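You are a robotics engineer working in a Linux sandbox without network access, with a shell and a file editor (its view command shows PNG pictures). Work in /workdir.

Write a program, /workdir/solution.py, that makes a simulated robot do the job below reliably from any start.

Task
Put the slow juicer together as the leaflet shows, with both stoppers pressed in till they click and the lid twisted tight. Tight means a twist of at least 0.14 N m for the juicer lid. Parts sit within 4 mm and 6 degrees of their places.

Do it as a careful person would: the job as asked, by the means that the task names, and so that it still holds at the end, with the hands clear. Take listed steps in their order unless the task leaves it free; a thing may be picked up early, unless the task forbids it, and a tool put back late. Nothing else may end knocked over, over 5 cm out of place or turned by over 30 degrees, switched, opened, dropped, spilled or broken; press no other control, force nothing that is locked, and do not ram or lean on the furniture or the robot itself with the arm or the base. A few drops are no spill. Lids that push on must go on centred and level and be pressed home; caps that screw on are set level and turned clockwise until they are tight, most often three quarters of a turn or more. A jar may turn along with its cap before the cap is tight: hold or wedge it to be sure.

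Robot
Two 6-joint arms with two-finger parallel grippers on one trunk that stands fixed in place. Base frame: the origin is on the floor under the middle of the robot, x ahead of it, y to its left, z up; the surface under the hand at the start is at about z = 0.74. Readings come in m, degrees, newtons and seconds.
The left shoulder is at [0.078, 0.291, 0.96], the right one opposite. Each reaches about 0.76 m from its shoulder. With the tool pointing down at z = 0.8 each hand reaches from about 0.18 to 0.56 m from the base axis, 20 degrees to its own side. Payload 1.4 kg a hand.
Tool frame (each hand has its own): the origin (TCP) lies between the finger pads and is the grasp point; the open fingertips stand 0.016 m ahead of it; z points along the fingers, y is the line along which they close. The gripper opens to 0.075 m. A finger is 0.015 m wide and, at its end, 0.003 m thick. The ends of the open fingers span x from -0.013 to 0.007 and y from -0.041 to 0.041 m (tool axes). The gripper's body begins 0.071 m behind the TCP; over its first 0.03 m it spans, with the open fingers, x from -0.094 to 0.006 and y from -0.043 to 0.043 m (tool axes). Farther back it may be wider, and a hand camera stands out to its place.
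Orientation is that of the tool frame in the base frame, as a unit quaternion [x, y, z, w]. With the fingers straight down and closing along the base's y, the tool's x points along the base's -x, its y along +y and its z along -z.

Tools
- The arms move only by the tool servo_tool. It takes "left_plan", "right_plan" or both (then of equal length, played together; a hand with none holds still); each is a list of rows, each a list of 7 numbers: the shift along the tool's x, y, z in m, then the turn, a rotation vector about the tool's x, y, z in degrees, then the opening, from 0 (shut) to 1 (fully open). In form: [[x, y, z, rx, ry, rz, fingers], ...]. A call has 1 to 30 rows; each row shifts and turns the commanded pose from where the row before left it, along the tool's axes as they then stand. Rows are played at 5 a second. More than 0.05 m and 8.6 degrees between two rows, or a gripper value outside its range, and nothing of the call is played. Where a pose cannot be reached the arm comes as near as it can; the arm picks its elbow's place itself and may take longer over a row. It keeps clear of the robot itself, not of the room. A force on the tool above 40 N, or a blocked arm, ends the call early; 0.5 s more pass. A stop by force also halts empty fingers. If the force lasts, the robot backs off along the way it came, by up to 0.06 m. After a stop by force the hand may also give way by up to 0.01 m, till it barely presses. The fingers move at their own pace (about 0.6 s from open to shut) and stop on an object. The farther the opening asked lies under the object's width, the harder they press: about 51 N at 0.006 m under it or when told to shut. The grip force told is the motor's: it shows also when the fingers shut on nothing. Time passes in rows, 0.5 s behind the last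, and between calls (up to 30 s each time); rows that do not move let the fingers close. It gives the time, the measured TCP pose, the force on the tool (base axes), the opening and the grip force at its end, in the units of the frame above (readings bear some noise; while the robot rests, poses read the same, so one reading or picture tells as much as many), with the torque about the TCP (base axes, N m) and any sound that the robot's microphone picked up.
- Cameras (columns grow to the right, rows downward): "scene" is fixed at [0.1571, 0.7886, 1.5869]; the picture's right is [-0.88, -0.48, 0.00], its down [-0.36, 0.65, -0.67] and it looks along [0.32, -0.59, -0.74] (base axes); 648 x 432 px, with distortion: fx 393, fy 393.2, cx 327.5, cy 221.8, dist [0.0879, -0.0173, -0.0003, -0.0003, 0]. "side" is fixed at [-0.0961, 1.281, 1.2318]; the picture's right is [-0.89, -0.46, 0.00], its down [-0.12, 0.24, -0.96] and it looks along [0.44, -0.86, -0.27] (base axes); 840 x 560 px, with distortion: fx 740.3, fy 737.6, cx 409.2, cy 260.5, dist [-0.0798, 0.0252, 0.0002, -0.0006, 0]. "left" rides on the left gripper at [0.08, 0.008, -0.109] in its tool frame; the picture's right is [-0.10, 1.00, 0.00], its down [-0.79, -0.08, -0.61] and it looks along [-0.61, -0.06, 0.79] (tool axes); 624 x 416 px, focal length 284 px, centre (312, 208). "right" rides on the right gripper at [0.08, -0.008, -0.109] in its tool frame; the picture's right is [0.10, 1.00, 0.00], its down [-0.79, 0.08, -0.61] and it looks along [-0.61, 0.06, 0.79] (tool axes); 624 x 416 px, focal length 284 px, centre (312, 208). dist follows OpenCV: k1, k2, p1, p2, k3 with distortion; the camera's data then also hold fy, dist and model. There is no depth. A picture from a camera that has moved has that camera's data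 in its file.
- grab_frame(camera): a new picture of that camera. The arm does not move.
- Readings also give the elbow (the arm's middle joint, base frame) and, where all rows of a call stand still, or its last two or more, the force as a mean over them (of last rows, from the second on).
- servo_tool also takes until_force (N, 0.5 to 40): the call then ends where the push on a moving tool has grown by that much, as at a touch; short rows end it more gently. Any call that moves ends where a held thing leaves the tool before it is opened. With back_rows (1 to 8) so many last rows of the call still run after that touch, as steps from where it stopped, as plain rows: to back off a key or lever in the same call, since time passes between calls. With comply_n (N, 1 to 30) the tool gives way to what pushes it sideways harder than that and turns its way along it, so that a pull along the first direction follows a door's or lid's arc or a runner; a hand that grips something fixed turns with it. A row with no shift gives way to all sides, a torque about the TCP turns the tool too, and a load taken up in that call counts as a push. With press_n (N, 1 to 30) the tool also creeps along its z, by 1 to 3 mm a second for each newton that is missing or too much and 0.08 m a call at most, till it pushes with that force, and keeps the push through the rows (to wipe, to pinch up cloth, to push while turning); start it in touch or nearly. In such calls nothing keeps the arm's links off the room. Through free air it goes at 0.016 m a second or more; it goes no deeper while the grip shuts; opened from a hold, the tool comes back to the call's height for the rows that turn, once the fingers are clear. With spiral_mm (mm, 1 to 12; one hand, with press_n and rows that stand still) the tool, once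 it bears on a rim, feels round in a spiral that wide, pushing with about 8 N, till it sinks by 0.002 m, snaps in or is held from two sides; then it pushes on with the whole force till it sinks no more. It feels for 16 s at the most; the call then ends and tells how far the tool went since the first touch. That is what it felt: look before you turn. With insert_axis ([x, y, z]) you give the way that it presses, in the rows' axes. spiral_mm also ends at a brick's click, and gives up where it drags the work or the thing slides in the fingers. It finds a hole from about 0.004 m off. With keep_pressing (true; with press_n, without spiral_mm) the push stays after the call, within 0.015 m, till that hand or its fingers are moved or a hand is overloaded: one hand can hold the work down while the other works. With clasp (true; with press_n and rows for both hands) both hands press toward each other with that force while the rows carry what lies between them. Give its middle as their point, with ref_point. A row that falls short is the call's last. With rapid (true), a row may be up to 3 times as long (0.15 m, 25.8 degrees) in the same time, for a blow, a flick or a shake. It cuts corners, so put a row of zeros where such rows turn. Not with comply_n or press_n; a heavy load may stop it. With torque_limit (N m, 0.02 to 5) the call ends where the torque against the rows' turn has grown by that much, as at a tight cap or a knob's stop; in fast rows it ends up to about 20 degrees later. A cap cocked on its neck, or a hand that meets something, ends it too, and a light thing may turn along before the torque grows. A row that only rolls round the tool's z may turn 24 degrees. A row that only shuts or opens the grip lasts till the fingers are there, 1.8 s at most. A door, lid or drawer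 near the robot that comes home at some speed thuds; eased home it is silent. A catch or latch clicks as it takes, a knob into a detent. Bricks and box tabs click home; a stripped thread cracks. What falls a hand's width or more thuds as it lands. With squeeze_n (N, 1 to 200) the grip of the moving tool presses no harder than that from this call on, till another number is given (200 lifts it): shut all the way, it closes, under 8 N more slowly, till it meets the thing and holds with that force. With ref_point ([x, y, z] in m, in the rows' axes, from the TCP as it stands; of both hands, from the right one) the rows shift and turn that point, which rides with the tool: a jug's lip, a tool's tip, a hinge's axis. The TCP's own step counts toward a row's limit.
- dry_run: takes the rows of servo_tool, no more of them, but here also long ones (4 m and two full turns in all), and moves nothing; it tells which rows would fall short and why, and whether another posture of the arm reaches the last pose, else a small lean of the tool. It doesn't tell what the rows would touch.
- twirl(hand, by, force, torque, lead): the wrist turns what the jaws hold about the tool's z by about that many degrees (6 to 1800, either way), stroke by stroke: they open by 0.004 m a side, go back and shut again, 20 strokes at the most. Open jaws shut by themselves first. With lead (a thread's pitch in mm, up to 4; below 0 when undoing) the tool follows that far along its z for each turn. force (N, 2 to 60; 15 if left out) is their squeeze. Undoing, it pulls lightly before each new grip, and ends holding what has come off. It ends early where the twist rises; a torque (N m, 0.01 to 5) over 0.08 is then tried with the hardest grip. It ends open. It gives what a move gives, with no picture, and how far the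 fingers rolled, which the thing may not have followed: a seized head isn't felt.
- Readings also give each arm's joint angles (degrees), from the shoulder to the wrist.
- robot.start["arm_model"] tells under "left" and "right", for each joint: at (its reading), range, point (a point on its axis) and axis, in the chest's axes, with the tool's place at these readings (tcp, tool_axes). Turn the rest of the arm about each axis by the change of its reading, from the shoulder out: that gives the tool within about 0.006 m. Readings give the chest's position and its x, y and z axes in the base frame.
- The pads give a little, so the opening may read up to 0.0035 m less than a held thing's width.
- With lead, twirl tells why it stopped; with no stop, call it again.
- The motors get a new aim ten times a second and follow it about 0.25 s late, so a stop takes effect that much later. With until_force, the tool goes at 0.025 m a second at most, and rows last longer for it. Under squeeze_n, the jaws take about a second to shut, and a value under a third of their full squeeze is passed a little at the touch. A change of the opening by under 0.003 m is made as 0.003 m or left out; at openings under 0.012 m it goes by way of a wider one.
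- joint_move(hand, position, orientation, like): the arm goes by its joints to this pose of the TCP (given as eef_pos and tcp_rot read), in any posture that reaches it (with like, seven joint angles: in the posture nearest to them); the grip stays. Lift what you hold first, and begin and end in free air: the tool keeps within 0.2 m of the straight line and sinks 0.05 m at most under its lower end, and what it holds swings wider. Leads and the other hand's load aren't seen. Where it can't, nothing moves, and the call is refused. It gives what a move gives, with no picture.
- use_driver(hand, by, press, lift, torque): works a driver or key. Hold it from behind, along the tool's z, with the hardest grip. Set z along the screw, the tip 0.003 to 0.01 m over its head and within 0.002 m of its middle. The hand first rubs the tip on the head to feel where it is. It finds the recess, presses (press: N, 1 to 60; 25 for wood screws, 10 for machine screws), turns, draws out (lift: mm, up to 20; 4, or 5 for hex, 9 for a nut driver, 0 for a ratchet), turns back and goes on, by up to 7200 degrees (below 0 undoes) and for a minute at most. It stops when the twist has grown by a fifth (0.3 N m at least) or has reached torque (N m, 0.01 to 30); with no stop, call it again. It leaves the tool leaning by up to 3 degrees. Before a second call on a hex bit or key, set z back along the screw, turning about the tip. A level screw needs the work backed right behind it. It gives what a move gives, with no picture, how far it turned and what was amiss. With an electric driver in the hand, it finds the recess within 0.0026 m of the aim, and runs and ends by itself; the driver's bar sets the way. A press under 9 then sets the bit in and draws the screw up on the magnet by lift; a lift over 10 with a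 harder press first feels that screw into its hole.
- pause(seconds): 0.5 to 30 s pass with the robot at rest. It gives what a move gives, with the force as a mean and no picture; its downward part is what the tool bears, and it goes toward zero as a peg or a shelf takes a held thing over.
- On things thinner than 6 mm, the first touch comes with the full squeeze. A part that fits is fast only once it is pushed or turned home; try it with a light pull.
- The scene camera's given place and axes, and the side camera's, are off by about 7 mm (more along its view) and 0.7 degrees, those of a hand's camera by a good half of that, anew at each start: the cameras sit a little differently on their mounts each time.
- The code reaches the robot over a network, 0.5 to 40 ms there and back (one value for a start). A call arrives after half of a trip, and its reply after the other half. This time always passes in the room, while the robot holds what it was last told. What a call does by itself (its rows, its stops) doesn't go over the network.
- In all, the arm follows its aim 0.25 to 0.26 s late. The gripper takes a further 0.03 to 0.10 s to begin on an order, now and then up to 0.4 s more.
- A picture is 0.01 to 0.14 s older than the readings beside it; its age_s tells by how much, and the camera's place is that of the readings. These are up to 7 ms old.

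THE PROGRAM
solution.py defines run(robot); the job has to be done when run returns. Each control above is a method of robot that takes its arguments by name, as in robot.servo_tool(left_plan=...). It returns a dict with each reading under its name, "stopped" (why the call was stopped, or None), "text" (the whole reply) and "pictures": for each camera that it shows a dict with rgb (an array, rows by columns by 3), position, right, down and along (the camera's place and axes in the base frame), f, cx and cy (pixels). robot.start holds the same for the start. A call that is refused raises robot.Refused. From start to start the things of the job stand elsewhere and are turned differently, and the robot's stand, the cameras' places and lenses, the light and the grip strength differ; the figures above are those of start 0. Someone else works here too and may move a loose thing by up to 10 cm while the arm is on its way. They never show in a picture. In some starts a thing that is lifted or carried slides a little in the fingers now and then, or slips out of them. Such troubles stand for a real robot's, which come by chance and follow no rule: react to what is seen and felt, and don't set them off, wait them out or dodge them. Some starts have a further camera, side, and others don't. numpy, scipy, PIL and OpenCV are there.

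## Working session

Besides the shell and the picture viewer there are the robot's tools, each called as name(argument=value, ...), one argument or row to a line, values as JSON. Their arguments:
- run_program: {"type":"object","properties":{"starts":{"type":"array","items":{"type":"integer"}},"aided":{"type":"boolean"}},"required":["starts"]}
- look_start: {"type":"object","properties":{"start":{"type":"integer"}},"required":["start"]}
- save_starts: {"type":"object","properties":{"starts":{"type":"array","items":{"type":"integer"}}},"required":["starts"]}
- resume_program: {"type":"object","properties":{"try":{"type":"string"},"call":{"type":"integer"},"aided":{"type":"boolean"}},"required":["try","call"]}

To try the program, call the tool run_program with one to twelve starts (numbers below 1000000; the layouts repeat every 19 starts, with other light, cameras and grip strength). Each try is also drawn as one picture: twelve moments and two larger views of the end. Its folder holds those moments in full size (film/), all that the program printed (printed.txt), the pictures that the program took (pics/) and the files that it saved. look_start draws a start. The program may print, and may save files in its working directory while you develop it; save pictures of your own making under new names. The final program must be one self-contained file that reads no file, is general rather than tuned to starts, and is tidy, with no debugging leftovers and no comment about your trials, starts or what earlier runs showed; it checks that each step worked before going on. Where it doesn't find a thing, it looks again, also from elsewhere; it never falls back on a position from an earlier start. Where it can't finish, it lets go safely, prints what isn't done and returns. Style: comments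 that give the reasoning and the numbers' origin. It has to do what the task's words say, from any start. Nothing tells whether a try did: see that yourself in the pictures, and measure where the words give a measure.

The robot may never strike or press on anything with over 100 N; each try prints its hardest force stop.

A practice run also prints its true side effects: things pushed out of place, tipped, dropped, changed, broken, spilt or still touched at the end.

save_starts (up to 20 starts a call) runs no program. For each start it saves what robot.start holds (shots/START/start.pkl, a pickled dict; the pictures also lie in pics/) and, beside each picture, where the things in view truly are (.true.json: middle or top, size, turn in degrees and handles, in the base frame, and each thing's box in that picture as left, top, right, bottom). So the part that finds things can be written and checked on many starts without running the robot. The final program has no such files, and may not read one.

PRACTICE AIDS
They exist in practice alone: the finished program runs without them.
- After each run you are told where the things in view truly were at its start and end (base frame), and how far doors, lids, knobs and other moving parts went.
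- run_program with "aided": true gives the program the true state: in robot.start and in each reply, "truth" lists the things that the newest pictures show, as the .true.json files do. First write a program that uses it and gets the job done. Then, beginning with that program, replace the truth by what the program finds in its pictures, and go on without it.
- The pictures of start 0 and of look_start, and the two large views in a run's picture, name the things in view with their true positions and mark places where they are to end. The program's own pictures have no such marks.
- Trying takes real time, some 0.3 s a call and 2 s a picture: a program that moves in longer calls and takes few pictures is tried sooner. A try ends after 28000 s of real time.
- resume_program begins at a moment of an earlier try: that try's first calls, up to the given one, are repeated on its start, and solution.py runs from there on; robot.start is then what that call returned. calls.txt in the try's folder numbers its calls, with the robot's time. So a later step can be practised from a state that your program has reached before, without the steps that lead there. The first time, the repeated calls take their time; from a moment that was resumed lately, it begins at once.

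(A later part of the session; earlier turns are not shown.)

```bash
cd /workdir && cat src/e_world.py src/e_xfind.py
```

```text
# ---------------------------------------------------------------------------
# What is known: one Kalman filter over the errors of arms and cameras and the poses of all parts.
# ---------------------------------------------------------------------------

STANDING = spread(1, 0.15, 0.15, 1)  # doubt about a part that stands on the table


class Part:
    """A thing whose pose is reckoned from the table, from the hand that holds it, or from the base."""

    def __init__(self, world, name):
        self.world, self.name = world, name
        self.shape = SHAPES["stopper" if "stopper" in name else name]
        self.state = world.enlarge(np.zeros(6), STANDING)
        self.known, self.parent, self.rest, self.play = False, None, np.eye(4), STANDING
        self.misses, self.done = 0, False
        self.step = STEPS.get(name)

    def pose(self, state=None):
        own = self.rest @ nudge((self.world.state if state is None else state)[..., self.state])
        return own if self.parent is None else self.parent.pose(state) @ own

    def put(self, pose, doubt, parent=None, play=None):
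        """Starts afresh from this pose. Play is how far the part may have shifted between two looks."""
        self.known, self.parent, self.misses = True, parent, 0
        self.rest = pose if parent is None else inv(parent.pose()) @ pose
        self.play = doubt if play is None else play
        self.world.forget(self.state, 0, doubt)
        self.world.state[self.state] = 0


class World:
    GOOD = 0.33  # share of a shape's edges that a picture has to confirm

    def __init__(self, robot):
        self.robot, self.state, self.covariance = robot, np.zeros(0), np.zeros((0, 0))
        self.arms = [Hand(self, "left"), Hand(self, "right")]
        self.room_cameras = {name: self.enlarge(np.zeros(6), spread(7, 12, 0.7, 0.7))
                             for name in ("scene", "side") if name in robot.start["pictures"]}
        self.parts = {name: Part(self, name) for name in ["base", "leaflet", *STEPS]}
        self.base = self.parts["base"]
        self.fixtures = [(SHAPES["stand"], shift(z=TABLE))]
        self.table = None  # an outline within which there surely is table
        self.clicks = 0

    def enlarge(self, mean, doubt):
        start = len(self.state)
        self.state = np.r_[self.state, mean]
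        self.covariance = np.pad(self.covariance, (0, len(mean)))
        self.covariance[start:, start:] = np.diag(doubt ** 2)
        return np.arange(start, len(self.state))

    def forget(self, indices, keep, doubt):
        """Scales what is known about these states and adds new doubt."""
        self.covariance[indices] *= keep
        self.covariance[:, indices] *= keep
        self.covariance[indices, indices] += doubt ** 2

    def follow(self, arm, q):
        """An arm's local error fades as its joints move; 10 degrees is a guess at how fast."""
        keep, local = np.exp(-norm(q - arm.q_seen) / (10 * DEG)), arm.state[Arm.LOCAL]
        self.state[local] *= keep
        self.forget(local, keep, Arm.SPREAD[Arm.LOCAL] * np.sqrt(1 - keep ** 2))
        arm.q_seen = q

    def known_parts(self):
        return [part for part in self.parts.values() if part.known]

    def things(self, *without):
        return self.fixtures + [(part.shape, part.pose()) for part in self.known_parts() if part not in without]

    def view(self, camera, picture=None):
        view = View(picture or self.robot.grab_frame(camera=camera)["pictures"][camera])
        view.name, view.arm = camera, next((arm for arm in self.arms if arm.name == camera), None)
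        if view.arm:
            view.q, view.gap = view.arm.q, view.arm.gap
            view.cover_hand(view.arm.mount @ nudge(self.state[view.arm.state[Arm.MOUNT]]), view.gap)
        for arm in self.arms:
            places, radii = arm.balls()
            count = len(LINK_BALLS) if arm is view.arm else len(radii)
            view.cover_balls(apply(inv(self.camera(view)), places[:count]), radii[:count])
        return view

    def camera(self, view, state=None):
        state = self.state if state is None else state
        if view.arm is None:
            return view.given @ nudge(state[..., self.room_cameras[view.name]])
        return view.arm.true_links(view.q, state)[-1] @ view.arm.mount @ nudge(state[..., view.arm.state[Arm.MOUNT]])

    def linearise(self, pose_for):
        """A pose that depends on the state, and its step per change of the state."""
        poses = pose_for(self.state + 1e-6 * np.eye(len(self.state) + 1, len(self.state), -1))
        return poses[0], step_between(poses[0], poses[1:]).T / 1e-6

    def absorb(self, pose_for, fit, gate=np.inf):
        """Kalman update with a fitted pose, twice over as the first errors are large. False if it jars."""
        before = self.state
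        for _ in range(2):
            pose, rates = self.linearise(pose_for)
            surprise = step_between(pose, fit.pose) + fit.step + rates @ (self.state - before)
            weight = inv(rates @ self.covariance @ rates.T + fit.noise)
            fit.jar = surprise @ weight @ surprise
            if fit.jar > gate:
                self.state = before
                return False
            gain = self.covariance @ rates.T @ weight
            self.state = before + gain @ surprise
        self.covariance -= gain @ rates @ self.covariance
        self.covariance = (self.covariance + self.covariance.T) / 2
        return True

    def scene(self, view, without=None):
        to_camera = inv(self.camera(view))
        return [(shape, to_camera @ pose) for shape, pose in self.things(without)]

    def fit_fingers(self, view):
        def pose_for(state):
            return inv(view.arm.mount @ nudge(state[..., view.arm.state[Arm.MOUNT]]))

        pose, rates = self.linearise(pose_for)
        fit = Fit(lambda at, _: Edges.of_fingers(view, at, view.gap), pose, rates @ self.covariance @ rates.T)
        if fit.quality > self.GOOD:
            self.absorb(pose_for, fit, 30)
        return fit

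    def fit_part(self, view, part, loose=0):
        """Looks for a part near where it is thought to be; it may have shifted by loose times its play."""
        def pose_for(state):
            return inv(self.camera(view, state)) @ part.pose(state)

        if view.arm:
            self.follow(view.arm, view.q)
        others = self.scene(view, part)
        pose, rates = self.linearise(pose_for)
        doubt = rates @ self.covariance @ rates.T + np.diag((spread(0.3, 0.3, 0.3, 0.3) + loose * part.play) ** 2)
        fit = Fit(lambda at, spacing: Edges.of_shape(view, part.shape, at, others, spacing), pose, doubt)
        fit.good = fit.quality > self.GOOD
        if fit.good and not self.absorb(pose_for, fit, 25):
            fit.good = False
            if loose:
                self.forget(part.state, 1, loose * part.play)
                fit.good = self.absorb(pose_for, fit, 40)
        if fit.in_sight:
            part.misses = 0 if fit.good else part.misses + 1
        return fit

    def study(self, view, watched=None):
        """Updates everything from one picture, the largest landmarks first. Tells if the watched part was seen."""
        to_camera = inv(self.camera(view))

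        def size(part):
            middle, radius = part.shape.ball()
            middle = apply(to_camera @ part.pose(), middle)
            off_axis = np.arccos(unit(middle)[Z]) - np.arcsin(min(radius / norm(middle), 1))
            return radius / norm(middle) * (off_axis < 50 * DEG) * (0.3 if part.name in FAINT else 1)

        for part in sorted(self.known_parts(), key=size, reverse=True):
            if part is not watched and size(part) > 0.02:
                self.fit_part(view, part)
        return watched is not None and any(self.fit_part(view, watched, loose).good for loose in (1, 3))


FAINT = ("juice cup", "bowl", "leaflet")  # poor landmarks: clear, or only roughly measured

# ---------------------------------------------------------------------------
# Finding a thing anywhere on the table.
# ---------------------------------------------------------------------------

WHOLE_TABLE = np.array([(0.1, -0.75), (0.95, 0.75)])  # a little more than the arms can reach
# Weights of brightness, the two colour differences and edge strength. Shadows make brightness the least sure.
WEIGHTS = np.array([0.6, 1, 1, 0.12], np.float32)


def unexplained(world, view):
    """The picture's colours and edge strength, and a last channel that is 0 where something known is seen."""
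    size, rows, columns = 4, *view.covered.shape
    pixels = np.stack(np.meshgrid(np.arange(1.5, columns, size), np.arange(1.5, rows, size)), -1)
    rays = unit(np.dstack([(pixels - view.centre) / view.f, np.ones(pixels.shape[:2])]))
    known = np.isfinite(cast_scene(world.scene(view), rays.reshape(-1, 3))[:, 0]).reshape(rays.shape[:2])
    known = cv2.resize(known.astype(np.uint8), (columns, rows), interpolation=cv2.INTER_NEAREST)
    free = 1 - cv2.dilate(known | view.covered | view.own_hand, np.ones((5, 5), np.uint8)).astype(np.float32)
    edge = sum(np.sum(slope ** 2, 2) for slope in view.slope(1.0))
    edge /= edge + 9 * np.median(edge)  # half strength at three times the picture's grain
    return np.dstack([view.colour, edge]) * WEIGHTS * free[..., None], free


def expected(shape, pose, points, eyes, blur):
    """What the eyes would see toward these points, on average, if the shape stood at that pose."""
    total = 0
    for eye in apply(inv(pose), eyes):
        rays = unit(apply(inv(pose), points.reshape(-1, 3)) - eye)
        rims, _, paints = shape.outline(eye, blur)
        off = np.full(len(rays), np.inf)
        if CLEAR in paints:
            off = cKDTree(unit(rims[paints == CLEAR] - eye)).query(rays)[0] * norm(eye)
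        total += np.c_[PAINT[shape.cast(eye, rays)[:, 1].astype(int)], np.exp(-0.5 * (off / blur) ** 2)]
    return (total * WEIGHTS / len(eyes)).astype(np.float32).reshape(*points.shape[:-1], 4)


def candidates(world, shape, views, area, count):
    """The likeliest poses of a standing thing, each with a vote from 0 to 1.

    All pictures are laid onto a few level planes and averaged. What truly is there stays sharp in that
    average and the rest smears out, so it can be matched with the same average made from the shape."""
    cell = np.clip(shape.radius / 12, 2.5 * MM, 10 * MM)
    levels = np.linspace(2 * MM, min(shape.height - 1 * MM, 0.085), 4)
    reach = int(shape.radius / cell) + 4

    def planes(xs, ys):
        return np.stack(np.meshgrid(levels, xs, ys, indexing="ij"), -1)[..., [1, 2, 0]]

    places = planes(*(np.arange(low - reach * cell, high + reach * cell, cell) for low, high in area.T))
    places = (places + [0, 0, TABLE]).astype(np.float32)
    total, weight, eyes = 0, 0, []
    for view in views:
        camera = world.camera(view)
        eyes.append(camera[:3, 3] - [*area.mean(0), TABLE])
        pixels = view.pixels(apply(inv(camera).astype(np.float32), places)).reshape(-1, places.shape[2], 2)
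        features, free = unexplained(world, view)
        total, weight = total + view.at(features, pixels), weight + view.at(free, pixels)
    # One picture's worth of bare table goes in too, so that a place seen by few counts for less.
    bare = np.float32([*PAINT[GREY], 0.2]) * WEIGHTS
    seen = ((total + 0.5 * bare) / (weight[..., None] + 0.5)).reshape(*places.shape[:-1], 4)
    channels = 4 if any(cone[5] == CLEAR for cone in shape.cones) else 3
    seen, window, votes = seen[..., :channels], planes(*[np.arange(-reach, reach + 1) * cell] * 2), []
    for yaw in shape.yaws:
        pose = turn(Z, yaw) @ shape.stance
        model = expected(shape, pose, window, np.array(eyes[::len(eyes) // 5 + 1]), cell)[..., :channels]
        near = shape.distance(apply(inv(pose), window.reshape(-1, 3))).reshape(window.shape[:-1]) < 4 * cell
        alike = apart = 0
        for plane, pattern, mask in zip(seen, model, near.any(0, keepdims=True).astype(np.float32).repeat(4, 0)):
            pattern = (pattern - np.average(pattern.reshape(-1, channels), 0, mask.ravel())) * mask[..., None]
            alike += sum(cv2.filter2D(plane[..., k], -1, pattern[..., k]) for k in range(channels))
            apart += (np.sum(pattern ** 2) + cv2.filter2D(np.sum(plane ** 2, 2), -1, mask)
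                      - np.sum(cv2.filter2D(plane, -1, mask) ** 2, 2) / mask.sum())
        votes.append(2 * alike / apart)
    yaws, votes = shape.yaws[np.argmax(votes, 0)], np.max(votes, 0)
    found, spots = [], places[0, ..., :2]
    votes[np.any((spots < area[0]) | (spots > area[1]), -1)] = -1
    for _ in range(count):
        best = np.unravel_index(votes.argmax(), votes.shape)
        found.append((votes[best], shift(*spots[best], TABLE) @ turn(Z, yaws[best]) @ shape.stance))
        votes[norm(spots - spots[best], axis=-1) < max(0.6 * shape.radius, 0.02)] = -1
    return found


def lettering(world, views, side):
    """How bright the tray is where PULP and JUICE would be printed if they were on this side."""
    x, y = np.meshgrid(np.r_[-116:-80:4, 82:118:4], side * np.arange(42, 54, 3))
    points, light = np.c_[x.ravel(), y.ravel(), np.full(x.size, 10)] * MM, []
    for view in views:
        seen = apply(inv(world.camera(view)) @ world.base.pose(), points)
        free = view.shows(seen) & (cast_scene(world.scene(view), unit(seen))[:, 0] > norm(seen, axis=1) - 5 * MM)
        light += list(view.at(view.colour, view.pixels(seen))[free, 0])
    return np.median(light) if light else 0


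def find(part, views, area, needed):
    """Looks for a standing part. Each likely place is tried by fitting the part's edges there in all pictures."""
    world, part.known = part.world, False
    options = candidates(world, part.shape, views, area, 5)
    before, trials = (world.state, world.covariance, part.rest, part.parent), []
    for vote, pose in (option for option in options if option[0] > 0.7 * options[0][0]):
        # The nearest pictures go first. The base has to start with the room cameras, as the arms still err.
        if part is not world.base:
            views = sorted(views, key=lambda view: norm(world.camera(view)[:3, 3] - pose[:3, 3]))
        for yaw in (0, np.pi) if part.name == "bowl" else (0,):
            world.state, world.covariance = (np.copy(array) for array in before[:2])
            part.put(pose @ turn(Z, yaw), spread(3 + 0.06 * part.shape.radius / MM, 0.15, 0.15, 8), play=STANDING)
            fits = [world.fit_part(view, part) for view in views]
            support = np.sqrt([fit.support for fit in fits])
            quality = support @ [fit.quality for fit in fits] / (support.sum() + 5)
            if quality > needed:
                trials.append((quality + 0.3 * vote, (world.state, world.covariance, part.rest, None)))
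    world.state, world.covariance, part.rest, part.parent = max([(0, before), *trials], key=lambda trial: trial[0])[1]
    part.known, part.misses = bool(trials), 0
    if part.known and part is world.base and lettering(world, views, 1) > lettering(world, views, -1):
        part.put(part.pose() @ turn(Z, np.pi), STANDING)
    return part.known
```

```bash
cd /workdir && cat src/f_hand.py src/g_plan.py
```

```text
# ---------------------------------------------------------------------------
# Moving an arm without touching anything.
# ---------------------------------------------------------------------------

def eased(length):
    """Shares of a way that is so many full rows long; it starts and ends gently, or the soft joints swing."""
    count = int(length) + 3
    speed = np.minimum(np.minimum(np.arange(count), np.arange(count)[::-1]) + 0.7, 2.5)
    return np.cumsum(speed) / speed.sum()


class Hand(Arm):
    TRAVEL_ROOM = 15 * MM  # kept on the way: the tool sags by a centimetre while it moves

    @property
    def other(self):
        return next(arm for arm in self.world.arms if arm is not self)

    def clearance(self, q, gap, skip=(), load=None, extra=()):
        """For each row of joint readings, the least distance to anything, up to 3 cm.

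        The load is a shape with its pose in tool axes; extra are more shapes with their poses."""
        frames, hand = self.true_links(q), hand_balls(round(gap, 3))
        if load:
            rim = apply(load[1], load[0].skin)
            hand = np.vstack([hand, np.c_[rim, np.zeros(len(rim))]])
        links, link_radii = self.link_balls(frames)
        outer = LINK_BALLS[:, 0] >= 2
        places = np.concatenate([apply(frames[-1], hand[:, :3]), links[:, outer]], 1)
        radii = np.r_[hand[:, 3], link_radii[outer]]
        # The fingertips have to go down to the table for flat parts, so they get 3 mm of credit there.
        # While a part's place is unknown, all that is lower than the tallest loose part counts as taken.
        floor = TABLE + 0.11 * any(not self.world.parts[name].known for name in STEPS)
        least = np.minimum((places[..., Z] - radii - floor + 3 * MM * (radii == 0)).min(1), 0.03)
        low, high = (places - radii[:, None]).min(1) - 0.03, (places + radii[:, None]).max(1) + 0.03
        for shape, pose in self.world.things(self.load, *skip) + list(extra):
            corners = apply(pose, shape.corners)
            start, end = corners.min(0), corners.max(0)
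            near = np.flatnonzero(np.all((low < end) & (high > start), 1))
            reach = radii[:, None] + 0.03
            i, j = np.nonzero(np.all((places[near] + reach > start) & (places[near] - reach < end), 2))
            np.minimum.at(least, near[i], shape.distance(apply(inv(pose), places[near[i], j])) - radii[j])
        # The other arm and this arm's own first links, against the larger balls and a tenth of the small ones.
        coarse = (radii > 0) | (np.arange(len(radii)) % 10 == 0)
        there, sizes = self.other.balls()
        gaps = cdist(places[:, coarse].reshape(-1, 3), there) - sizes - 0.02
        least = np.minimum(least, (gaps.min(1).reshape(len(q), -1) - radii[coarse]).min(1))
        coarse[len(hand):] = False
        coarse &= np.r_[abs(hand[:, X] + TOOL[0, 3]) > 0.04, np.zeros(outer.sum(), bool)]
        inner = LINK_BALLS[:, 0] <= 2
        gaps = norm(places[:, coarse, None] - links[:, None, inner], axis=3) - link_radii[inner]
        return np.minimum(least, (gaps.min(2) - radii[coarse]).min(1))

    def carried(self):
        return self.load and (self.load.shape, inv(self.pose()) @ self.load.pose())

    def length(self, a, b):
        """About how far the hand goes between two postures; the factors are the joints' levers in m."""
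        return norm((a - b) * [0.55, 0.55, 0.45, 0.25, 0.2, 0.16], axis=-1)

    def route(self, goal):
        """Postures to go through to the goal: the shortest free way among some raised and random ones."""
        random, ends, load = np.random.default_rng(0), np.array([self.q, goal]), self.carried()
        gap, tools = max(self.gap, self.opening), self.true_links(ends)[-1]
        room = np.minimum(self.TRAVEL_ROOM, self.clearance(ends, gap, load=load) - 1.5 * MM)
        nodes, banned = ends, []
        for count in 0, 40, 160:
            if count:
                vias = between(*tools, random.choice([0, 0, 0.25, 0.5, 0.75, 1, 1], count))
                vias[:, :3, 3] += random.normal([0, 0, 0.08], [0.04, 0.04, 0.06], (count, 3)) * random.uniform(0.4, 2, (count, 1))
                vias[:, :2, 3] += (self.shoulder[:2] - vias[:, :2, 3]) * random.uniform(0, 0.25, (count, 1))
                q = np.clip(self.joints_for(vias)[0], JOINT_LOW, JOINT_HIGH)
                nodes = np.vstack([nodes, q[self.clearance(q, gap, load=load) > self.TRAVEL_ROOM]])
            cost = self.length(nodes[:, None], nodes) + 0.05
            free = set()
            for _ in range(150):
                for i, j in banned:
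                    cost[i, j] = cost[j, i] = 0
                total, previous = dijkstra(cost, indices=1, return_predecessors=True)
                if np.isinf(total[0]):
                    break
                way = [0]
                while way[-1] != 1:
                    way.append(previous[way[-1]])
                for i, j in zip(way, way[1:]):
                    if (i, j) not in free:
                        q = np.linspace(nodes[i], nodes[j], int(cost[i, j] / 0.012) + 1)
                        # Near an end that is itself close to something, the room asked for grows gradually.
                        needed = np.minimum((room + 0.15 * self.length(q[:, None], ends)).min(1), self.TRAVEL_ROOM)
                        if np.any(self.clearance(q, gap, load=load) < needed):
                            banned.append((i, j))
                            break
                        free.add((i, j))
                else:
                    return nodes[way[1:]]
        raise NoWay(f"the {self.name} hand finds no free way")

    def play(self, aims, **options):
        """Sends the rows that lead through these poses, given as the readings show them."""
        aims = np.array([self.aim, *aims])
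        steps = step_between(aims[:-1], aims[1:]) / [1, 1, 1, DEG, DEG, DEG]
        rows = [[*step, self.opening / FULL_GAP] for step in steps.tolist()]
        self.aim = aims[-1]
        for part in np.array_split(rows, -(-len(rows) // 30)):
            reply = self.world.robot.servo_tool(**{self.name + "_plan": part.tolist()}, **options)
            for arm in self.world.arms:
                arm.read(reply)
            self.reply = reply
            self.world.clicks += "snap" in str(reply.get("heard"))
            if reply["stopped"] or any("out of reach" in key for key in reply):
                self.aim = self.reading
                if "row's line" in str(reply["stopped"]):  # after a touch the aim stays on the way that was asked
                    way = np.vstack([between(a, b, np.linspace(0, 1, 20)) for a, b in zip(aims, aims[1:])])
                    self.aim = way[norm(way[:, :3, 3] - self.reading[:3, 3], axis=1).argmin()]
                return False
        return True

    def travel(self, goal):
        """Goes by a free way to these joint readings."""
        q, aims = self.q, []
        for via in self.route(goal):
            # A row may be 0.05 m and 8.6 degrees long; a load is carried at three quarters of that pace.
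            tools = self.links(np.linspace(q, via, 21))[-1]
            steps = 20 * step_between(tools[:-1], tools[1:]) / np.repeat([0.046, 8 * DEG], 3)
            length = norm(steps.reshape(-1, 3), axis=1).max() / (0.75 if self.load else 1)
            aims += list(self.links(q + np.outer(np.r_[eased(length), 1], via - q))[-1])
            q = via
        if not self.play(aims):
            raise Trouble(f"the {self.name} hand was stopped on its way: {self.reply['stopped']}")
        # Rows are relative, so the aim is only reckoned. At rest in free air the reading tells about where it is.
        self.aim = between(self.aim, self.reading, 0.3)

    def aim_for(self, tool, push=(0, 0, 0)):
        """The aim at which the tool has this true pose while its fingertips push with that force."""
        q, room = self.joints_for(tool)
        if np.min(room) < -2 * DEG:
            raise NoWay(f"the {self.name} hand can't reach that far")
        tips = apply(self.links(q + 1e-6 * np.eye(7, 6, -1))[-1], PAD)
        return self.links(q + (tips[1:] - tips[0]) / 1e-6 @ push / STIFFNESS)[-1]

    def slide(self, tool, pace=20 * MM, push=(0, 0, 0), **options):
        """Goes straight to a true tool pose. False if something stopped it."""
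        goal = self.aim_for(tool, push)
        step = step_between(self.aim, goal)
        length = max(norm(step[:3]) / pace, norm(step[3:]) / (5 * DEG))
        return self.play(between(self.aim, goal, eased(length)), **options)

    def settle(self, tool, up=1.5 * MM):
        """The joints stick a millimetre or two short of their aim: moves the aim on by what is missing."""
        goal = self.aim_for(tool)
        for _ in range(4):
            missing = goal[:3, 3] - self.reading[:3, 3]
            if norm(missing[:2]) < 0.6 * MM and abs(missing[Z]) < up or norm(missing) > 12 * MM:
                return
            self.play([shift(*0.7 * missing) @ self.aim])

    def rise(self, height):
        """Backs off till the fingertips are that high, or as far as the joints allow."""
        away = unit([0, 0, 1] - self.pose()[:3, Z])
        distances = np.linspace(0, max(height - self.pose()[Z, 3], 0) / max(away[Z], 0.5), 12)
        tools = shift(*np.outer(away, distances)) @ self.pose()
        reached = np.cumprod(self.joints_for(tools)[1] > -1 * DEG).sum()
        if reached > 1 and distances[-1] > 0:
            self.slide(tools[reached - 1])

    def fingers(self, opening, **options):
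        self.opening = opening
        self.play([self.aim], **options)

    def look(self, watched=None):
        return self.world.study(self.world.view(self.name), watched)


# ---------------------------------------------------------------------------
# Choosing hand and grip. The arms are short for this table, so most grips have to be tilted.
# ---------------------------------------------------------------------------

TILTS = np.arange(-10, 86, 5) * DEG
HEADINGS = np.arange(0, 360, 10) * DEG
PAD, PAD_RADIUS = np.array([-2, 0, 9]) * MM, 7.5 * MM  # the largest circle on a fingertip, in tool axes
Grip = namedtuple("Grip", "tool width cost")  # the tool's pose in the part's axes, at heading 0


def grips_for(part):
    grips = []
    for rank, (width, lowest, wall, past) in enumerate(np.array(part.step.holds) * MM):
        for offset in sorted({-wall, wall}):
            for tilt in TILTS:
                height = lowest + PAD_RADIUS * (np.cos(tilt) + abs(np.sin(tilt)))
                tool = tool_at(past, offset, height, 0, tilt) @ shift(*-PAD)
                # At about 25 degrees the camera has a good view of both the part and what lies below it.
                grips.append(Grip(tool, width, rank + ((tilt - 25 * DEG) / (40 * DEG)) ** 2))
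    return grips


def backed_off(tool, distance):
    """The empty hand comes and goes halfway between upright and along its fingers."""
    away = unit([0, 0, 1] - tool[..., :3, Z]) * distance
    return shift(*np.moveaxis(away, -1, 0)) @ tool


def opening_for(grip, spare):
    return min(grip.width + 2 * spare, FULL_GAP)


def stance_costs(hand, part, pose, grips, rise, spare, any_yaw=False):
    """Cost of taking or leaving the part at this pose, for each grip and heading; infinite where it can't be.

    The hand has to fit there open by spare a side, to back off, and to rise with the part."""
    itself = [] if any_yaw else [(part.shape, pose)]
    costs = np.full((len(grips), len(HEADINGS)), np.inf)
    tools = pose @ turn(Z, HEADINGS) @ np.array([grip.tool for grip in grips])[:, None]
    widths = np.array([grip.width for grip in grips])
    for grip in {grip.width: grip for grip in grips}.values():
        g, h = np.nonzero((widths == grip.width)[:, None] & (hand.joints_for(tools)[1] > 0))
        room, gap = np.full(len(g), np.inf), np.full(len(g), np.inf)
        moves = [(backed_off, distance * MM) for distance in (0, 12, 28, 50)]
        moves += [(raised, height) for height in np.linspace(rise, 0, int(rise / 0.03) + 1, endpoint=False)]
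        for move, distance in moves:
            if not len(g):
                break
            q, joint_room = hand.joints_for(move(tools[g, h], distance))
            if move is raised:
                free = hand.clearance(q, grip.width, skip=[part])
            else:
                free = hand.clearance(q, opening_for(grip, spare), skip=[part], extra=itself)
            room, gap = np.minimum(room, joint_room), np.minimum(gap, free)
            keep = (room > 0) & (gap > 1 * MM)
            g, h, room, gap = g[keep], h[keep], room[keep], gap[keep]
        swivel = hand.joints_for(tools[g, h])[0][:, 4:] - [np.pi / 2, 0]
        costs[g, h] = (3 * np.exp(-room / (4 * DEG)) + 6 * np.exp(-gap / (2.5 * MM)) + 0.3 * (swivel ** 2).sum(1))
    return costs


def raised(pose, height):
    return shift(z=height) @ pose


def seat_of(part):
    """The part's final pose. Only base and bowl have a yaw that counts."""
    return part.world.parts[part.step.support].pose() @ shift(part.step.x * MM, 0, part.step.z * MM)


def offset_of(part):
    """Where the part's foot is from its seat, in the room's axes."""
    return part.pose()[:3, 3] - seat_of(part)[:3, 3]


def lift_for(part):
    """How far the part has to go straight up to be free."""
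    offset = offset_of(part)
    return max(0.04, (part.step.over + 15) * MM - offset[Z]) if norm(offset[:2]) < 0.02 else 0.04


def footprint(points):
    return cv2.convexHull(np.float32(points[:, :2]))


def free_spots(part, count):
    """Places on the table where the part has room, those first that both hands reach well."""
    world, spots = part.world, []
    taken = [footprint(apply(pose, shape.skin)) for shape, pose in world.things(part)]
    for x in np.arange(0.22, 0.66, 0.02):
        for y in np.arange(-0.56, 0.57, 0.02):
            room = min(-cv2.pointPolygonTest(outline, (x, y), True) for outline in taken) - part.shape.radius
            if room > 12 * MM and cv2.pointPolygonTest(world.table, (x, y), True) > 0.5 * part.shape.radius:
                awkward = sorted(abs(norm(hand.shoulder[:2] - (x, y)) - 0.4) for hand in world.arms)
                spots.append((awkward[0] + 0.5 * awkward[1] - 2 * min(room, 0.06), x, y))
    chosen = []
    for _, *spot in sorted(spots):
        if len(chosen) < count and all(norm(np.subtract(spot, other)) > 0.05 for other in chosen):
            chosen.append(spot)
    return [shift(*spot, TABLE) @ turn(Z, yaw_of(seat_of(part))) for spot in chosen]


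class Carry(namedtuple("Carry", "cost hand grip heading yaw spot aside", defaults=[(0, 0)])):
    """Taking a part at a heading in its own axes, and leaving it turned by yaw on a spot, or else on its seat."""

    def grasp(self, part):
        return part.pose() @ turn(Z, self.heading) @ self.grip.tool

    def goal(self, part):
        return shift(*self.aside) @ (seat_of(part) if self.spot is None else self.spot) @ turn(Z, self.yaw)

    def tool(self, part, height):
        """The tool's pose that puts the part, as it now lies in the hand, this far over the goal."""
        return raised(self.goal(part), height) @ inv(part.pose()) @ self.hand.pose()


def carries(part, grips, takes, leaves, spot=None):
    """The cheapest carry for each yaw, given each hand's stance costs at the two ends."""
    best, own = [], np.array([[grip.cost] for grip in grips])
    for k, yaw in enumerate(HEADINGS):
        total = own + np.array(takes) + np.roll(leaves, -k, -1)
        a, g, h = np.unravel_index(total.argmin(), total.shape)
        best.append(Carry(total[a, g, h], part.world.arms[a], grips[g], HEADINGS[h], yaw, spot))
    return best


def cheapest(options):
    return min(options, key=lambda carry: carry.cost)


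def plan_carry(part):
    """The carry to the seat or, if there is no good one, to a spot from which there is."""
    grips, hands, stride = grips_for(part), part.world.arms, part.step.period // 10
    here = [stance_costs(hand, part, part.pose(), grips, lift_for(part), 9 * MM) for hand in hands]
    seat = np.array([stance_costs(hand, part, seat_of(part), grips, (part.step.over + 15) * MM, 5 * MM) for hand in hands])
    if part.name in TWISTED:  # the more headings a grip has on the seat, the fewer strokes it takes
        seat += 20 / np.maximum(np.isfinite(seat).sum(-1, keepdims=True) - 1, 0.1)
    best = cheapest(carries(part, grips, here, seat)[::stride])
    own = np.array([[grip.cost] for grip in grips])
    second_carry = 3  # what one more carry is worth, in the units of the stance costs
    if np.isfinite(best.cost) and best.cost < (own + here).min() + (own + seat).min() + second_carry:
        return best
    for spot in free_spots(part, 10):
        there = [stance_costs(hand, part, spot, grips, 0.04, 9 * MM, any_yaw=True) for hand in hands]
        onward = np.array([carry.cost for carry in carries(part, grips, there, seat)])
        for k, carry in enumerate(carries(part, grips, here, there, spot)):
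            best = cheapest([best, carry._replace(cost=carry.cost + np.roll(onward, k)[::stride].min() + second_carry)])
    return best
```

```bash
cd /workdir && cat src/h_look.py src/i_job.py
```

```text
# ---------------------------------------------------------------------------
# Looking round.
# ---------------------------------------------------------------------------

# Poses of the left hand (x, y, z, heading, tilt) from which its camera sees its half of the table from several
# sides; the right hand's are their mirror images. All are at the start's height, well over the parts.
SURVEY = [(0.22, 0.18, 1.01, 10, 10), (0.28, 0.12, 1.0, 50, -5), (0.25, 0.34, 1.01, 30, 5), (0.3, 0.36, 1.0, -65, 0),
          (0.24, 0.47, 1.01, -30, 20), (0.4, 0.4, 1.01, -30, 25), (0.46, 0.25, 1.03, 10, 25), (0.46, 0.1, 1.05, -20, 28)]
PARKED = (0.22, 0.5, 1.02, 30, 15)
# Bold things are sought first: they calibrate the arms, and what they explain can't mislead the later searches.
SEARCH_ORDER = ["base", "hopper", "screen", "pulp cup", "pusher", "auger", "sieve", "lid", "pulp stopper",
                "juice stopper", "seal", "cage", "bowl", "leaflet", "juice cup"]
SURE = 0.42  # fit quality: the right part gives 0.45 to 0.7, a similar one in its place up to 0.4


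def go_to(hand, x, y, z, heading, tilt):
    goal = hand.joints_for(tool_at(x, y * hand.side, z, heading * DEG * hand.side, tilt * DEG))[0]
    if hand.length(hand.q, goal) > 0.03:
        hand.travel(goal)


def room_views(world):
    return [world.view(name) for name in world.room_cameras]


def look_round(world, target, distance, count):
    """Yields pictures of a point from different sides, taken with an empty hand from about that far."""
    heading, tilt, far = (grid.ravel() for grid in np.meshgrid(HEADINGS, TILTS[2:15:2], distance * np.array([1, 1.3, 1.7])))
    tools = tool_at(*target, heading, tilt) @ shift(-0.02, 0, -far)  # a little under the fingertips in the picture
    options = []
    for hand in (hand for hand in world.arms if hand.load is None and hand.other.load is None):
        q, room = hand.joints_for(tools)
        usable = np.flatnonzero(room > 3 * DEG)
        for i in usable[hand.clearance(q[usable], hand.opening) > 0.025] if len(usable) else ():
            eye = (tools[i] @ hand.mount)[:3, 3]
            scene = [(shape, shift(*-eye) @ pose) for shape, pose in world.things()]
            hidden = cast_scene(scene, unit(target - eye)[None])[0, 0] < norm(target - eye) - 0.04
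            cost = far[i] / distance + abs(tilt[i] - 20 * DEG) + 0.5 * hand.length(hand.q, q[i]) + 2 * hidden
            options.append([cost, hand, q[i], unit(eye - target)])
    for _ in range(count if options else 0):
        _, hand, q, side = min(options, key=lambda option: option[0])
        for option in options:
            option[0] += 3 * np.exp(-norm(option[3] - side) / 0.3) + 0.3 * (option[1] is not hand)
        try:
            go_to(hand.other, *PARKED)
            hand.travel(q)
        except NoWay:
            continue
        yield world.view(hand.name)


def seek(part, views, area):
    """Looks again for a part that isn't known: closer at the likeliest places, each time content with less."""
    world, views = part.world, list(views)
    for needed in SURE, 0.37, 0.32:
        for _, pose in candidates(world, part.shape, views, area, 1 if needed == SURE else 2):
            for view in look_round(world, apply(pose, part.shape.ball()[0]), 0.17, 2):
                world.study(view)
                views.append(view)
        if find(part, views, area, needed):
            return
        area = WHOLE_TABLE
    raise Trouble(f"the {part.name} is nowhere to be seen standing")


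def survey(world):
    for hand in world.arms:
        world.fit_fingers(world.view(hand.name, world.robot.start["pictures"][hand.name]))
        hand.opening = 4 * MM  # nearly shut, the fingers hide least
        go_to(hand, *PARKED)
    views = room_views(world)
    for hand in world.arms:
        for pose in SURVEY:
            go_to(hand, *pose)
            views.append(world.view(hand.name))
        go_to(hand, *PARKED)
    parts = [world.parts[name] for name in SEARCH_ORDER]
    for part in parts:
        if not find(part, views, WHOLE_TABLE, SURE) and part is world.base:
            seek(part, views, WHOLE_TABLE)
    for part in parts:
        if part.step and not part.known and not find(part, views, WHOLE_TABLE, SURE):
            seek(part, views, WHOLE_TABLE)
    world.table = footprint(np.vstack([apply(part.pose(), part.shape.skin) for part in parts if part.step]))


def relocate(part):
    """Finds a part that has been moved or dropped: first without moving, as it may be right by a hand."""
    world, part.known = part.world, False
    area = part.pose()[:2, 3] + [[-0.16], [0.16]]  # a part is moved by 10 cm at the most
    views = room_views(world) + [world.view(hand.name) for hand in world.arms]
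    if not find(part, views, area, SURE):
        for hand in world.arms:
            hand.rise(TABLE + 0.14)
        seek(part, views, area)

# ---------------------------------------------------------------------------
# Taking, carrying and leaving a part.
# ---------------------------------------------------------------------------

IN_HAND = spread(1.5, 1.5, 1.5, 1.5)  # how far a part may shift as the fingers shut or open


def confirm(hand, part):
    """Updates a part's pose from the hand's camera. It is a trouble if the part isn't about there."""
    if not hand.look(part) and part.misses:
        raise Lost(f"the {part.name} isn't where it was")


def take(part, carry):
    hand = carry.hand
    go_to(hand.other, *PARKED)
    hand.opening = opening_for(carry.grip, 9 * MM)
    hand.travel(hand.joints_for(backed_off(carry.grasp(part), 50 * MM))[0])
    # Someone may move the part up to the last moment, so there is a look before each move and before the grip.
    for distance in 22 * MM, 0:
        confirm(hand, part)
        hand.slide(backed_off(carry.grasp(part), distance))
    confirm(hand, part)
    hand.settle(carry.grasp(part), 1 * MM)
    lift = lift_for(part)
    hand.fingers(0, squeeze_n=part.step.squeeze)
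    part.put(part.pose(), IN_HAND, hand)
    hand.load = part
    if not hand.slide(raised(hand.pose(), lift)):
        raise Lost(f"the {part.name} didn't come up: {hand.reply['stopped']}")
    confirm(hand, part)


def descend(part, carry, rest):
    """Lowers the held part till it is at that height over its goal. False if it is held up sooner."""
    def height():
        return part.pose()[Z, 3] - carry.goal(part)[Z, 3]

    # The joints' friction can pass for a touch, so only a stop that comes twice at one height counts.
    before = np.inf
    while before - height() > 1.5 * MM:
        before = height()
        if carry.hand.slide(carry.tool(part, rest - 1.5 * MM), pace=4 * MM, until_force=7) or height() < rest + 1 * MM:
            break
    confirm(carry.hand, part)
    return height() < rest + 2.5 * MM


# Where a part is tried if it is held up on a rim, in mm from where its seat is seen. The fits leave 1 to 2 mm.
TRIES = [(0, 0), (0, 0)] + [(radius * np.cos(angle), radius * np.sin(angle)) for radius, count in ((1.8, 5), (3.6, 9))
                            for angle in np.arange(count) * 4 * np.pi / count]


def bring(part, carry):
    """Carries the held part to its goal and lowers it as far as it goes without force."""
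    hand, step = carry.hand, part.step
    over, entry, rest = np.array([step.over + 15, step.entry + 4, step.rest] if carry.spot is None else [35, 8, 0]) * MM
    hand.travel(hand.joints_for(carry.tool(part, over))[0])
    confirm(hand, part)
    for x, y in TRIES:
        attempt = carry._replace(aside=(x * MM, y * MM))
        hand.slide(attempt.tool(part, entry))
        if x == y == 0:
            confirm(hand, part)
        hand.settle(attempt.tool(part, entry))
        if descend(part, attempt, rest):
            return
        entry = min(entry, part.pose()[Z, 3] - carry.goal(part)[Z, 3] + 4 * MM)
        hand.slide(attempt.tool(part, entry))
    raise Trouble(f"the {part.name} doesn't go down")


def let_go(part, carry):
    hand, pose = carry.hand, part.pose()
    hand.slide(hand.pose())  # takes off what push is left
    hand.fingers(opening_for(carry.grip, 5 * MM))
    hand.load = None
    if carry.spot is None:
        part.put(pose, spread(1.5, 2.5, 1.5, 1.5), part.world.parts[part.step.support], spread(1, 1, 1, 1))
    else:
        part.put(shift(*pose[:2, 3], TABLE) @ turn(Z, yaw_of(pose)), spread(2, 0.15, 0.15, 2), play=STANDING)


# ---------------------------------------------------------------------------
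# The parts that need more than setting down.
# ---------------------------------------------------------------------------

FINGER_CORNER = np.array([5.5, 0, 16.5]) * MM  # the fingertips' edge that is lowest when the tool is tilted


def push_seal_home(part, carry):
    """The seal is tight on the shaft (about 9 N). It is slid down in the grip, then pressed flat from above."""
    hand = carry.hand
    hand.fingers(0, squeeze_n=30)
    hand.slide(carry.tool(part, 0), pace=3 * MM, push=(0, 0, -8))
    let_go(part, carry)
    attitude = frame(hand.pose()[:3, :3], (0, 0, 0))

    def over_ring(height):
        return shift(*apply(seat_of(part), [0, 0, part.shape.height + height])) @ attitude @ shift(*-FINGER_CORNER)

    hand.slide(over_ring(9 * MM))
    hand.fingers(18 * MM)  # each fingertip over the middle of the ring's wall
    hand.look()
    hand.settle(over_ring(8 * MM))
    hand.slide(over_ring(0), pace=3 * MM, push=(0, 0, -14))
    hand.slide(over_ring(8 * MM))
    part.put(seat_of(part), spread(0.7, 2, 2, 1), part.parent, spread(1, 2, 2, 1))


def click_stopper(part, carry):
    """Pushed straight down, a spout would tip the bowl from 11 N on; so the push leans toward the bowl's foot."""
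    world, hand = part.world, carry.hand
    clicks = world.clicks
    way = 0.6 * unit((world.parts["bowl"].pose() - seat_of(part))[:3, 3] * [1, 1, 0]) - [0, 0, 1]
    for force in 14, 20, 26, 32, 38:
        hand.slide(carry.tool(part, 0), pace=3 * MM, push=force * way)
        if world.clicks > clicks:
            return
    raise Trouble(f"the {part.name} doesn't click")


def strokes(part, carry, stride, push, count):
    """Turns the held part clockwise under a light push and yields after each stride; regrips where the arm ends."""
    hand = carry.hand
    grasp = inv(shift(*part.pose()[:3, 3])) @ hand.pose()
    part.put(part.pose(), IN_HAND, part.world.parts[part.step.support])

    def tool(angle):
        return shift(*part.pose()[:3, 3]) @ turn(Z, -angle) @ grasp

    angles = np.arange(-30, 31) * 5 * DEG
    q, room = hand.joints_for(tool(angles))
    barred = angles[(room < 1 * DEG) | (hand.clearance(q, opening_for(carry.grip, 5 * MM)) < 1 * MM)]
    first, last = barred[barred < 0].max(initial=angles[0]) + 5 * DEG, barred[barred > 0].min(initial=angles[-1]) - 5 * DEG
    start = 0
    for _ in range(count):
        for angle in np.linspace(start, last, int(np.ceil((last - start) / stride)) + 1)[1:]:
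            hand.slide(tool(angle), push=(0, 0, -push))
            yield
        hand.slide(hand.pose())
        hand.fingers(opening_for(carry.grip, 5 * MM))
        hand.play(hand.aim_for(tool(angle)) for angle in last + (first - last) * eased((last - first) / (5 * DEG)))
        hand.look(part)
        hand.settle(tool(first))
        hand.fingers(0, squeeze_n=part.step.squeeze)
        start = first


def key_auger(part, carry):
    """The auger's socket is a hexagon: it drops onto the shaft once in 60 degrees."""
    hand, top = carry.hand, carry.hand.pose()[Z, 3]
    grasp = part.pose()[:3, 3] - hand.pose()[:3, 3]
    for _ in strokes(part, carry, 7 * DEG, 5, 4):
        if hand.pose()[Z, 3] < top - 3 * MM:
            part.put(raised(part.pose(), hand.pose()[Z, 3] + grasp[Z] - part.pose()[Z, 3]), IN_HAND, hand)
            if descend(part, carry._replace(yaw=yaw_of(inv(seat_of(part)) @ part.pose())), 0):
                return
            break
    raise Trouble("the auger doesn't drop onto the shaft")


def tighten_lid(part, carry):
    """The thread runs at about 0.1 N m for half a turn, then ends hard. The fingers slip at 0.6 N m, which is safe."""
    hand, hard = carry.hand, 0
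    for _ in strokes(part, carry, 20 * DEG, 3, 10):
        twist = hand.torque + np.cross(hand.pose()[:3, 3] - part.pose()[:3, 3], hand.force)
        # Twice in a row, and with room over the 0.14 N m asked for the joints' friction of some 0.15 N m.
        hard = hard + 1 if twist[Z] > 0.35 else 0
        if hard == 2:
            part.put(seat_of(part), IN_HAND, hand)
            return
    raise Trouble("the lid doesn't get tight")


FINISH = {"seal": push_seal_home, "auger": key_auger, "pulp stopper": click_stopper, "juice stopper": click_stopper,
          "lid": tighten_lid}


# ---------------------------------------------------------------------------
# The job.
# ---------------------------------------------------------------------------

def seated(part):
    """The task allows 4 mm and 6 degrees; the rest is for what the pictures may be off."""
    return norm(offset_of(part)) < 3.5 * MM and lean_of(inv(seat_of(part)) @ part.pose()) < 5 * DEG


def move(part):
    """One carry: to the seat if that can be done, else to a better place on the table."""
    carry = plan_carry(part)
    if not np.isfinite(carry.cost):
        raise Trouble(f"no hand can take the {part.name} to its place")
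    take(part, carry)
    bring(part, carry)
    if carry.spot is None and part.name in FINISH:
        FINISH[part.name](part, carry)
    if carry.hand.load:
        let_go(part, carry)
    carry.hand.slide(backed_off(carry.hand.pose(), 50 * MM))
    confirm(carry.hand, part)
    part.done = carry.spot is None and seated(part)


def assemble(part):
    for _ in range(6):
        try:
            move(part)
        except Lost:
            for hand in part.world.arms:
                if hand.load:
                    hand.load = None
                    hand.fingers(hand.gap + 10 * MM)
            relocate(part)
        if part.done:
            return
    raise Trouble(f"the {part.name} isn't in its place")


def run(robot):
    world = World(robot)
    survey(world)
    for name in STEPS:
        assemble(world.parts[name])
    for hand in world.arms:
        go_to(hand, *PARKED)
```

```bash
cd /workdir && cat dev/build.py dev/trace.py dev/rec.py dev/aid.py; cat dev/calls.py dev/pics.py
```

```text
import sys,glob
def source(tail=None):
    s=''.join(open(f).read() for f in sorted(glob.glob('/workdir/src/?_*.py')))
    for t in (tail or []):
        if '@' in t:
            import pickle,zlib,base64
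            r,n=t.split('@');d=pickle.load(open(f'/workdir/runs/{r}/log.pkl','rb'));n=int(n);m=d['marks'][n];m['call']=n
            last=[e[2] for e in d['log'][:n] if 'left_eef_pos' in e[2]]
            m['start']={**d['start'],**(last[-1] if last else {}),'pictures':{k:None for k in d['start']['pictures']}};m['truth']=m['start'].get('truth')
            s+='\nMARK=%r\n'%base64.b64encode(zlib.compress(pickle.dumps(m)))
        else: s+='\n'+open(f'/workdir/dev/{t}.py').read()
    return s
def load(*tail):
    import types
    open('/workdir/tmp/sol.py','w').write(source(tail));sys.path.insert(0,'/workdir/tmp');import sol;return sol
if __name__=='__main__':
    open('/workdir/solution.py','w').write(source(sys.argv[1:]).rstrip()+'\n');print(len(source(sys.argv[1:]).splitlines()),'lines')
# development tail: records everything and prints a compact trace
import traceback
REC=None;OUT=[]
def say(*a): OUT.append(' '.join(str(x) for x in a))
def terr(part):
    if not REC.truth or part.name=='leaflet': return ''
    t,tb=true_of(REC,part),true_of(REC,part.world.base)
    if not(t and tb): return ''
    e=apply(part.pose(),[0,0,part.shape.height/2])-apply(part.world.base.pose(),[0,0,.0785])-(np.array(t['centre'])-tb['centre'])
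    return ' err%s foot%.0f tilt%s'%(np.round(e*1000).astype(int),(t['foot_top_z'][0]-TABLE)*1000,t['tilt'])
def where(part):
    if not part.step: return terr(part)
    d=offset_of(part)
    return (' off%s lean%.0f'%(d*1000,lean_of(part.pose())/DEG) if norm(d[:2])<.03 else ' at%s'%np.round((part.pose()[:3,3]-[0,0,TABLE])*1000))+terr(part)
def spy(name,after=None,before=None):
    f=globals()[name]
    def g(*a,**k):
        if before: before(*a,**k)
        try: r=f(*a,**k)
        except Trouble as e:
            if not getattr(e,'told',0): say('  !!',REC.n,name,type(e).__name__,e);e.told=1
            raise
        if after: after(r,*a,**k)
        return r
    globals()[name]=g
    for k_,v in FINISH.items():
        if v is f: FINISH[k_]=g
_fit=World.fit_part
def fit_part(s,view,part,loose=0):
    f=_fit(s,view,part,loose);part.last='q%.2f n%d j%.0f L%d'%(f.quality,f.support,getattr(f,'jar',-1),loose);return f
World.fit_part=fit_part
spy('plan_carry',lambda c,p:say('==',REC.n,p.name,c.hand.name,'tilt%.0f cost%.1f'%(np.arccos(-c.grip.tool[2,2])/DEG,c.cost),'' if c.spot is None else 'via %s'%(c.spot[:2,3]*1000)))
spy('confirm',lambda r,h,p:say('    look',REC.n,p.last,where(p),'gap%.1f'%(h.gap*1000)))
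spy('descend',lambda r,p,c,rest:say('  descend',REC.n,r,'aside',np.array(c.aside)*1000,'F',c.hand.force.round(0)))
spy('relocate',lambda r,p:say('  relocated',REC.n,p.name,where(p)))
spy('seek',lambda r,p,*a:say('  sought',REC.n,p.name,where(p)))
spy('move',lambda r,p:say('  moved',REC.n,p.name,p.done))
spy('assemble',None,lambda p:mark(REC,p.world))
for n_ in('push_seal_home','click_stopper','key_auger','tighten_lid'): spy(n_,lambda r,p,c:say('  finished',REC.n,where(p),'F',c.hand.force.round(0),'T',c.hand.torque*10))
for n_ in('take','bring','let_go','survey'): spy(n_)
_run=run
def brief():
    """one line for the console"""
    s=[]
    for l in OUT:
        w=l.split()
        if w[0]=='!!': s.append('[%s %s]'%(w[1],' '.join(w[4:])[:60]))
        elif w[0]=='descend' and w[2]=='False': s.append('x')
        elif w[0]=='moved': s.append(''.join(x[:3] for x in w[2:-1])+('' if w[-1]=='True' else '?'))
        elif w[0] in('sought','CRASH'): s.append('<%s>'%' '.join(w[:4]))
    return ' '.join(s)
def run(robot):
    global REC
    REC=Rec(robot,say);t0=time.time()
    try:
        if 'MARK' in globals(): resumed(restore(REC))
        else: _run(REC)
    except Trouble as e: say('END',e)
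    except Exception: say('CRASH',traceback.format_exc()[-900:]);print(OUT[-1][-500:])
    REC.save();open('trace.txt','w').write('\n'.join(OUT)+'\n')
    print(brief());print('calls',REC.n,'real %.0f cpu %.0f'%(time.time()-t0,time.process_time()))
def resumed(W):
    for n in STEPS:
        if not W.parts[n].done: assemble(W.parts[n])
import pickle,time
class Rec:
    """records replies; gives the truth for printing"""
    def __init__(s,robot,say=print):
        s.say=say;s.robot=robot;s.start=robot.start;s.log=[];s.truth=robot.start.get('truth');s.n=0;s.pic=0;s.marks={}
    def __getattr__(s,name):
        f=getattr(s.robot,name)
        def call(**k):
            r=f(**k);s.n+=1
            if r.get('pictures'): s.pic+=1
            if r.get('truth'): s.truth=r['truth']
            odd={a:b for a,b in r.items() if not a.startswith(('left_','right_')) and 'allow a turn' not in a and not a.startswith('stop') and a not in('taken','time','text','pictures','truth','stopped','chest position','chest axes')}
            if odd or r.get('stopped'): s.say('   [%d]'%s.n,(r.get('stopped') or '')[:90],odd or '')
            c={a:b for a,b in r.items() if a!='pictures'}
            c['pictures']={n:{a:(cv2.imencode('.png',b)[1] if a=='rgb' else b) for a,b in p.items()} for n,p in r.get('pictures',{}).items()}
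            s.log.append((name,k,c));return r
        return call
    def save(s,**more): pickle.dump(dict(start=s.start,log=s.log,marks=s.marks,**more),open('log.pkl','wb'))
def true_of(rec,part):
    ts=[t for t in rec.truth if NAMES.get(t['name'])==part.name or ('stopper' in part.name and 'stopper' in t['name'])]
    return min(ts,key=lambda t:norm(np.array(t['centre'])-part.pose()[:3,3])) if ts else None
def report(rec,part,tag='',fit=None,hand=None):
    b=part.world.base;s='%-9s [%d]'%(tag,rec.n)
    st=step_between(seat_of(part),part.pose()) if part.step else np.zeros(6)
    d=part.pose()[:3,3]-seat_of(part)[:3,3]
    s+=' est-seat %s lean %.1f'%(d*1000,lean_of(part.pose())/DEG) if norm(d[:2])<.03 else ''
    if rec.truth:
        t,tb=true_of(rec,part),true_of(rec,b)
        if t and tb:
            e=apply(part.pose(),[0,0,part.shape.height/2])-apply(b.pose(),[0,0,.0785])-(np.array(t['centre'])-tb['centre'])
            s+=' err %s true foot %.0f tilt %s yaw %s'%(e*1000,(t['foot_top_z'][0]-TABLE)*1000,t['tilt'],t['yaw'])
    if fit is not None: s+=' q %.2f n %d jar %.0f'%(fit.quality,fit.support,getattr(fit,'jar',-1))
    if hand: s+=' gap %.1f F %s'%(hand.gap*1000,hand.force.round(0))
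    print(s)

def mark(rec,W):
    nm=lambda p:p and p.name
    rec.marks[rec.n]=dict(state=W.state.copy(),cov=W.covariance.copy(),table=W.table,
        parts={n:dict({k:v for k,v in vars(p).items() if k not in('world','shape','step','parent')},parent=nm(p.parent)) for n,p in W.parts.items()},
        arms={a.name:dict(aim=a.aim,opening=a.opening,q_seen=a.q_seen,load=nm(a.load)) for a in W.arms})
def restore(rec):
    import base64,zlib
    m=pickle.loads(zlib.decompress(base64.b64decode(MARK)));rec.n=m['call'];rec.log=[('x',{},{'pictures':{}})]*rec.n
    rec.start=dict(m['start'],**{k:v for k,v in rec.start.items() if k!='pictures'});rec.truth=rec.truth or m['truth']
    W=World(rec);W.table=m['table'];W.state=m['state'];W.covariance=m['cov'];by={**W.parts,**{a.name:a for a in W.arms},None:None}
    for n,d in m['parts'].items(): vars(W.parts[n]).update(d,parent=by[d['parent']])
    for a in W.arms: d=m['arms'][a.name];vars(a).update(d,load=by[d['load']])
    return W
NAMES={'juicer base':'base','juice cup':'juice cup','pulp cup':'pulp cup','cup sieve':'sieve','juicer bowl':'bowl','shaft seal':'seal','wiper cage':'cage','juicing screen':'screen','auger':'auger','hopper':'hopper','pusher':'pusher','juicer lid':'lid'}
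np.set_printoptions(precision=1,suppress=True,linewidth=220)
def true_poses(truth):
    out={};st=['pulp stopper','juice stopper']
    for t in truth:
        n=st.pop(0) if t['name']=='spout stopper' else NAMES.get(t['name'])
        if n: out[n]=shift(t['centre'][0],t['centre'][1],t['foot_top_z'][0])@turn(Z,t['yaw']*DEG)
    return out
def draw_fits(rgb,fits,z=1.5):
    im=cv2.resize(rgb[:,:,::-1],None,fx=z,fy=z,interpolation=cv2.INTER_CUBIC)
    for f in fits:
        if not hasattr(f,'edges'): continue
        uv=f.edges.view.pixels(apply(f.pose,f.edges.points))
        for u,c,w in zip(uv,f.credit,f.edges.weights):
            cv2.circle(im,tuple(np.round(((u+.5)*z-.5)*4).astype(int).tolist()),3,(0,0,255) if c<.25 else (0,255,0) if w==1 else (255,255,0),-1,cv2.LINE_AA,2)
        cv2.putText(im,'%.2f'%f.quality,tuple((uv.mean(0)*z).astype(int).tolist()),0,.5,(0,255,255) if getattr(f,'good',1) else (255,0,255),1)
    return im
import sys,pickle,numpy as np
np.set_printoptions(precision=1,suppress=True,linewidth=200)
d=pickle.load(open(f'runs/{sys.argv[1]}/log.pkl','rb'));a,b=int(sys.argv[2]),int(sys.argv[3]);names=sys.argv[4:]
for i,(n,k,r) in enumerate(d['log'],1):
    if a<=i<=b:
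        s='%d %s'%(i,n[:5])
        for h in('left','right'):
            if h+'_plan' in k: s+=' %s%d pos%s gap%.1f/%.0fN F%s Tz%.2f'%(h[0],len(k[h+'_plan']),(np.array(r[h+'_eef_pos'])-[0,0,.74])*1000,r[h+'_finger_gap']*1000,r[h+'_finger_force'],np.round(r[h+'_wrist_force']).astype(int),r[h+'_ft_torque'][2])
        for t in r.get('truth') or []:
            if any(x in t['name'] for x in names): s+=' | %s %s %.0f/%s y%.0f'%(t['name'][-5:],(np.array(t['centre'][:2])*1000).astype(int),(t['foot_top_z'][0]-.74)*1000,t['tilt'],t['yaw'])
        print(s,r.get('heard') or '',(r.get('stopped') or '')[15:60])
import sys,pickle,cv2,numpy as np;sys.path.insert(0,'dev')
from view import *
d=pickle.load(open(f'runs/{sys.argv[1]}/log.pkl','rb'));ims=[]
crop=eval(sys.argv[4]) if len(sys.argv)>4 else (0,624,0,416,1)
for i,(n,k,r) in enumerate(d['log'],1):
    if r['pictures'] and i in eval(sys.argv[2]):
        for c,p in r['pictures'].items():
            im=cv2.imdecode(p['rgb'],1)[:,:,::-1]
            if c in('left','right'): im=im[crop[2]:crop[3],crop[0]:crop[1]][::-1,::-1]
            ims.append(lab(cv2.resize(im,None,fx=crop[4],fy=crop[4],interpolation=cv2.INTER_CUBIC),f'{i} {c}'))
grid(ims,int(sys.argv[3]),'tmp/a.png');print(len(ims))
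```

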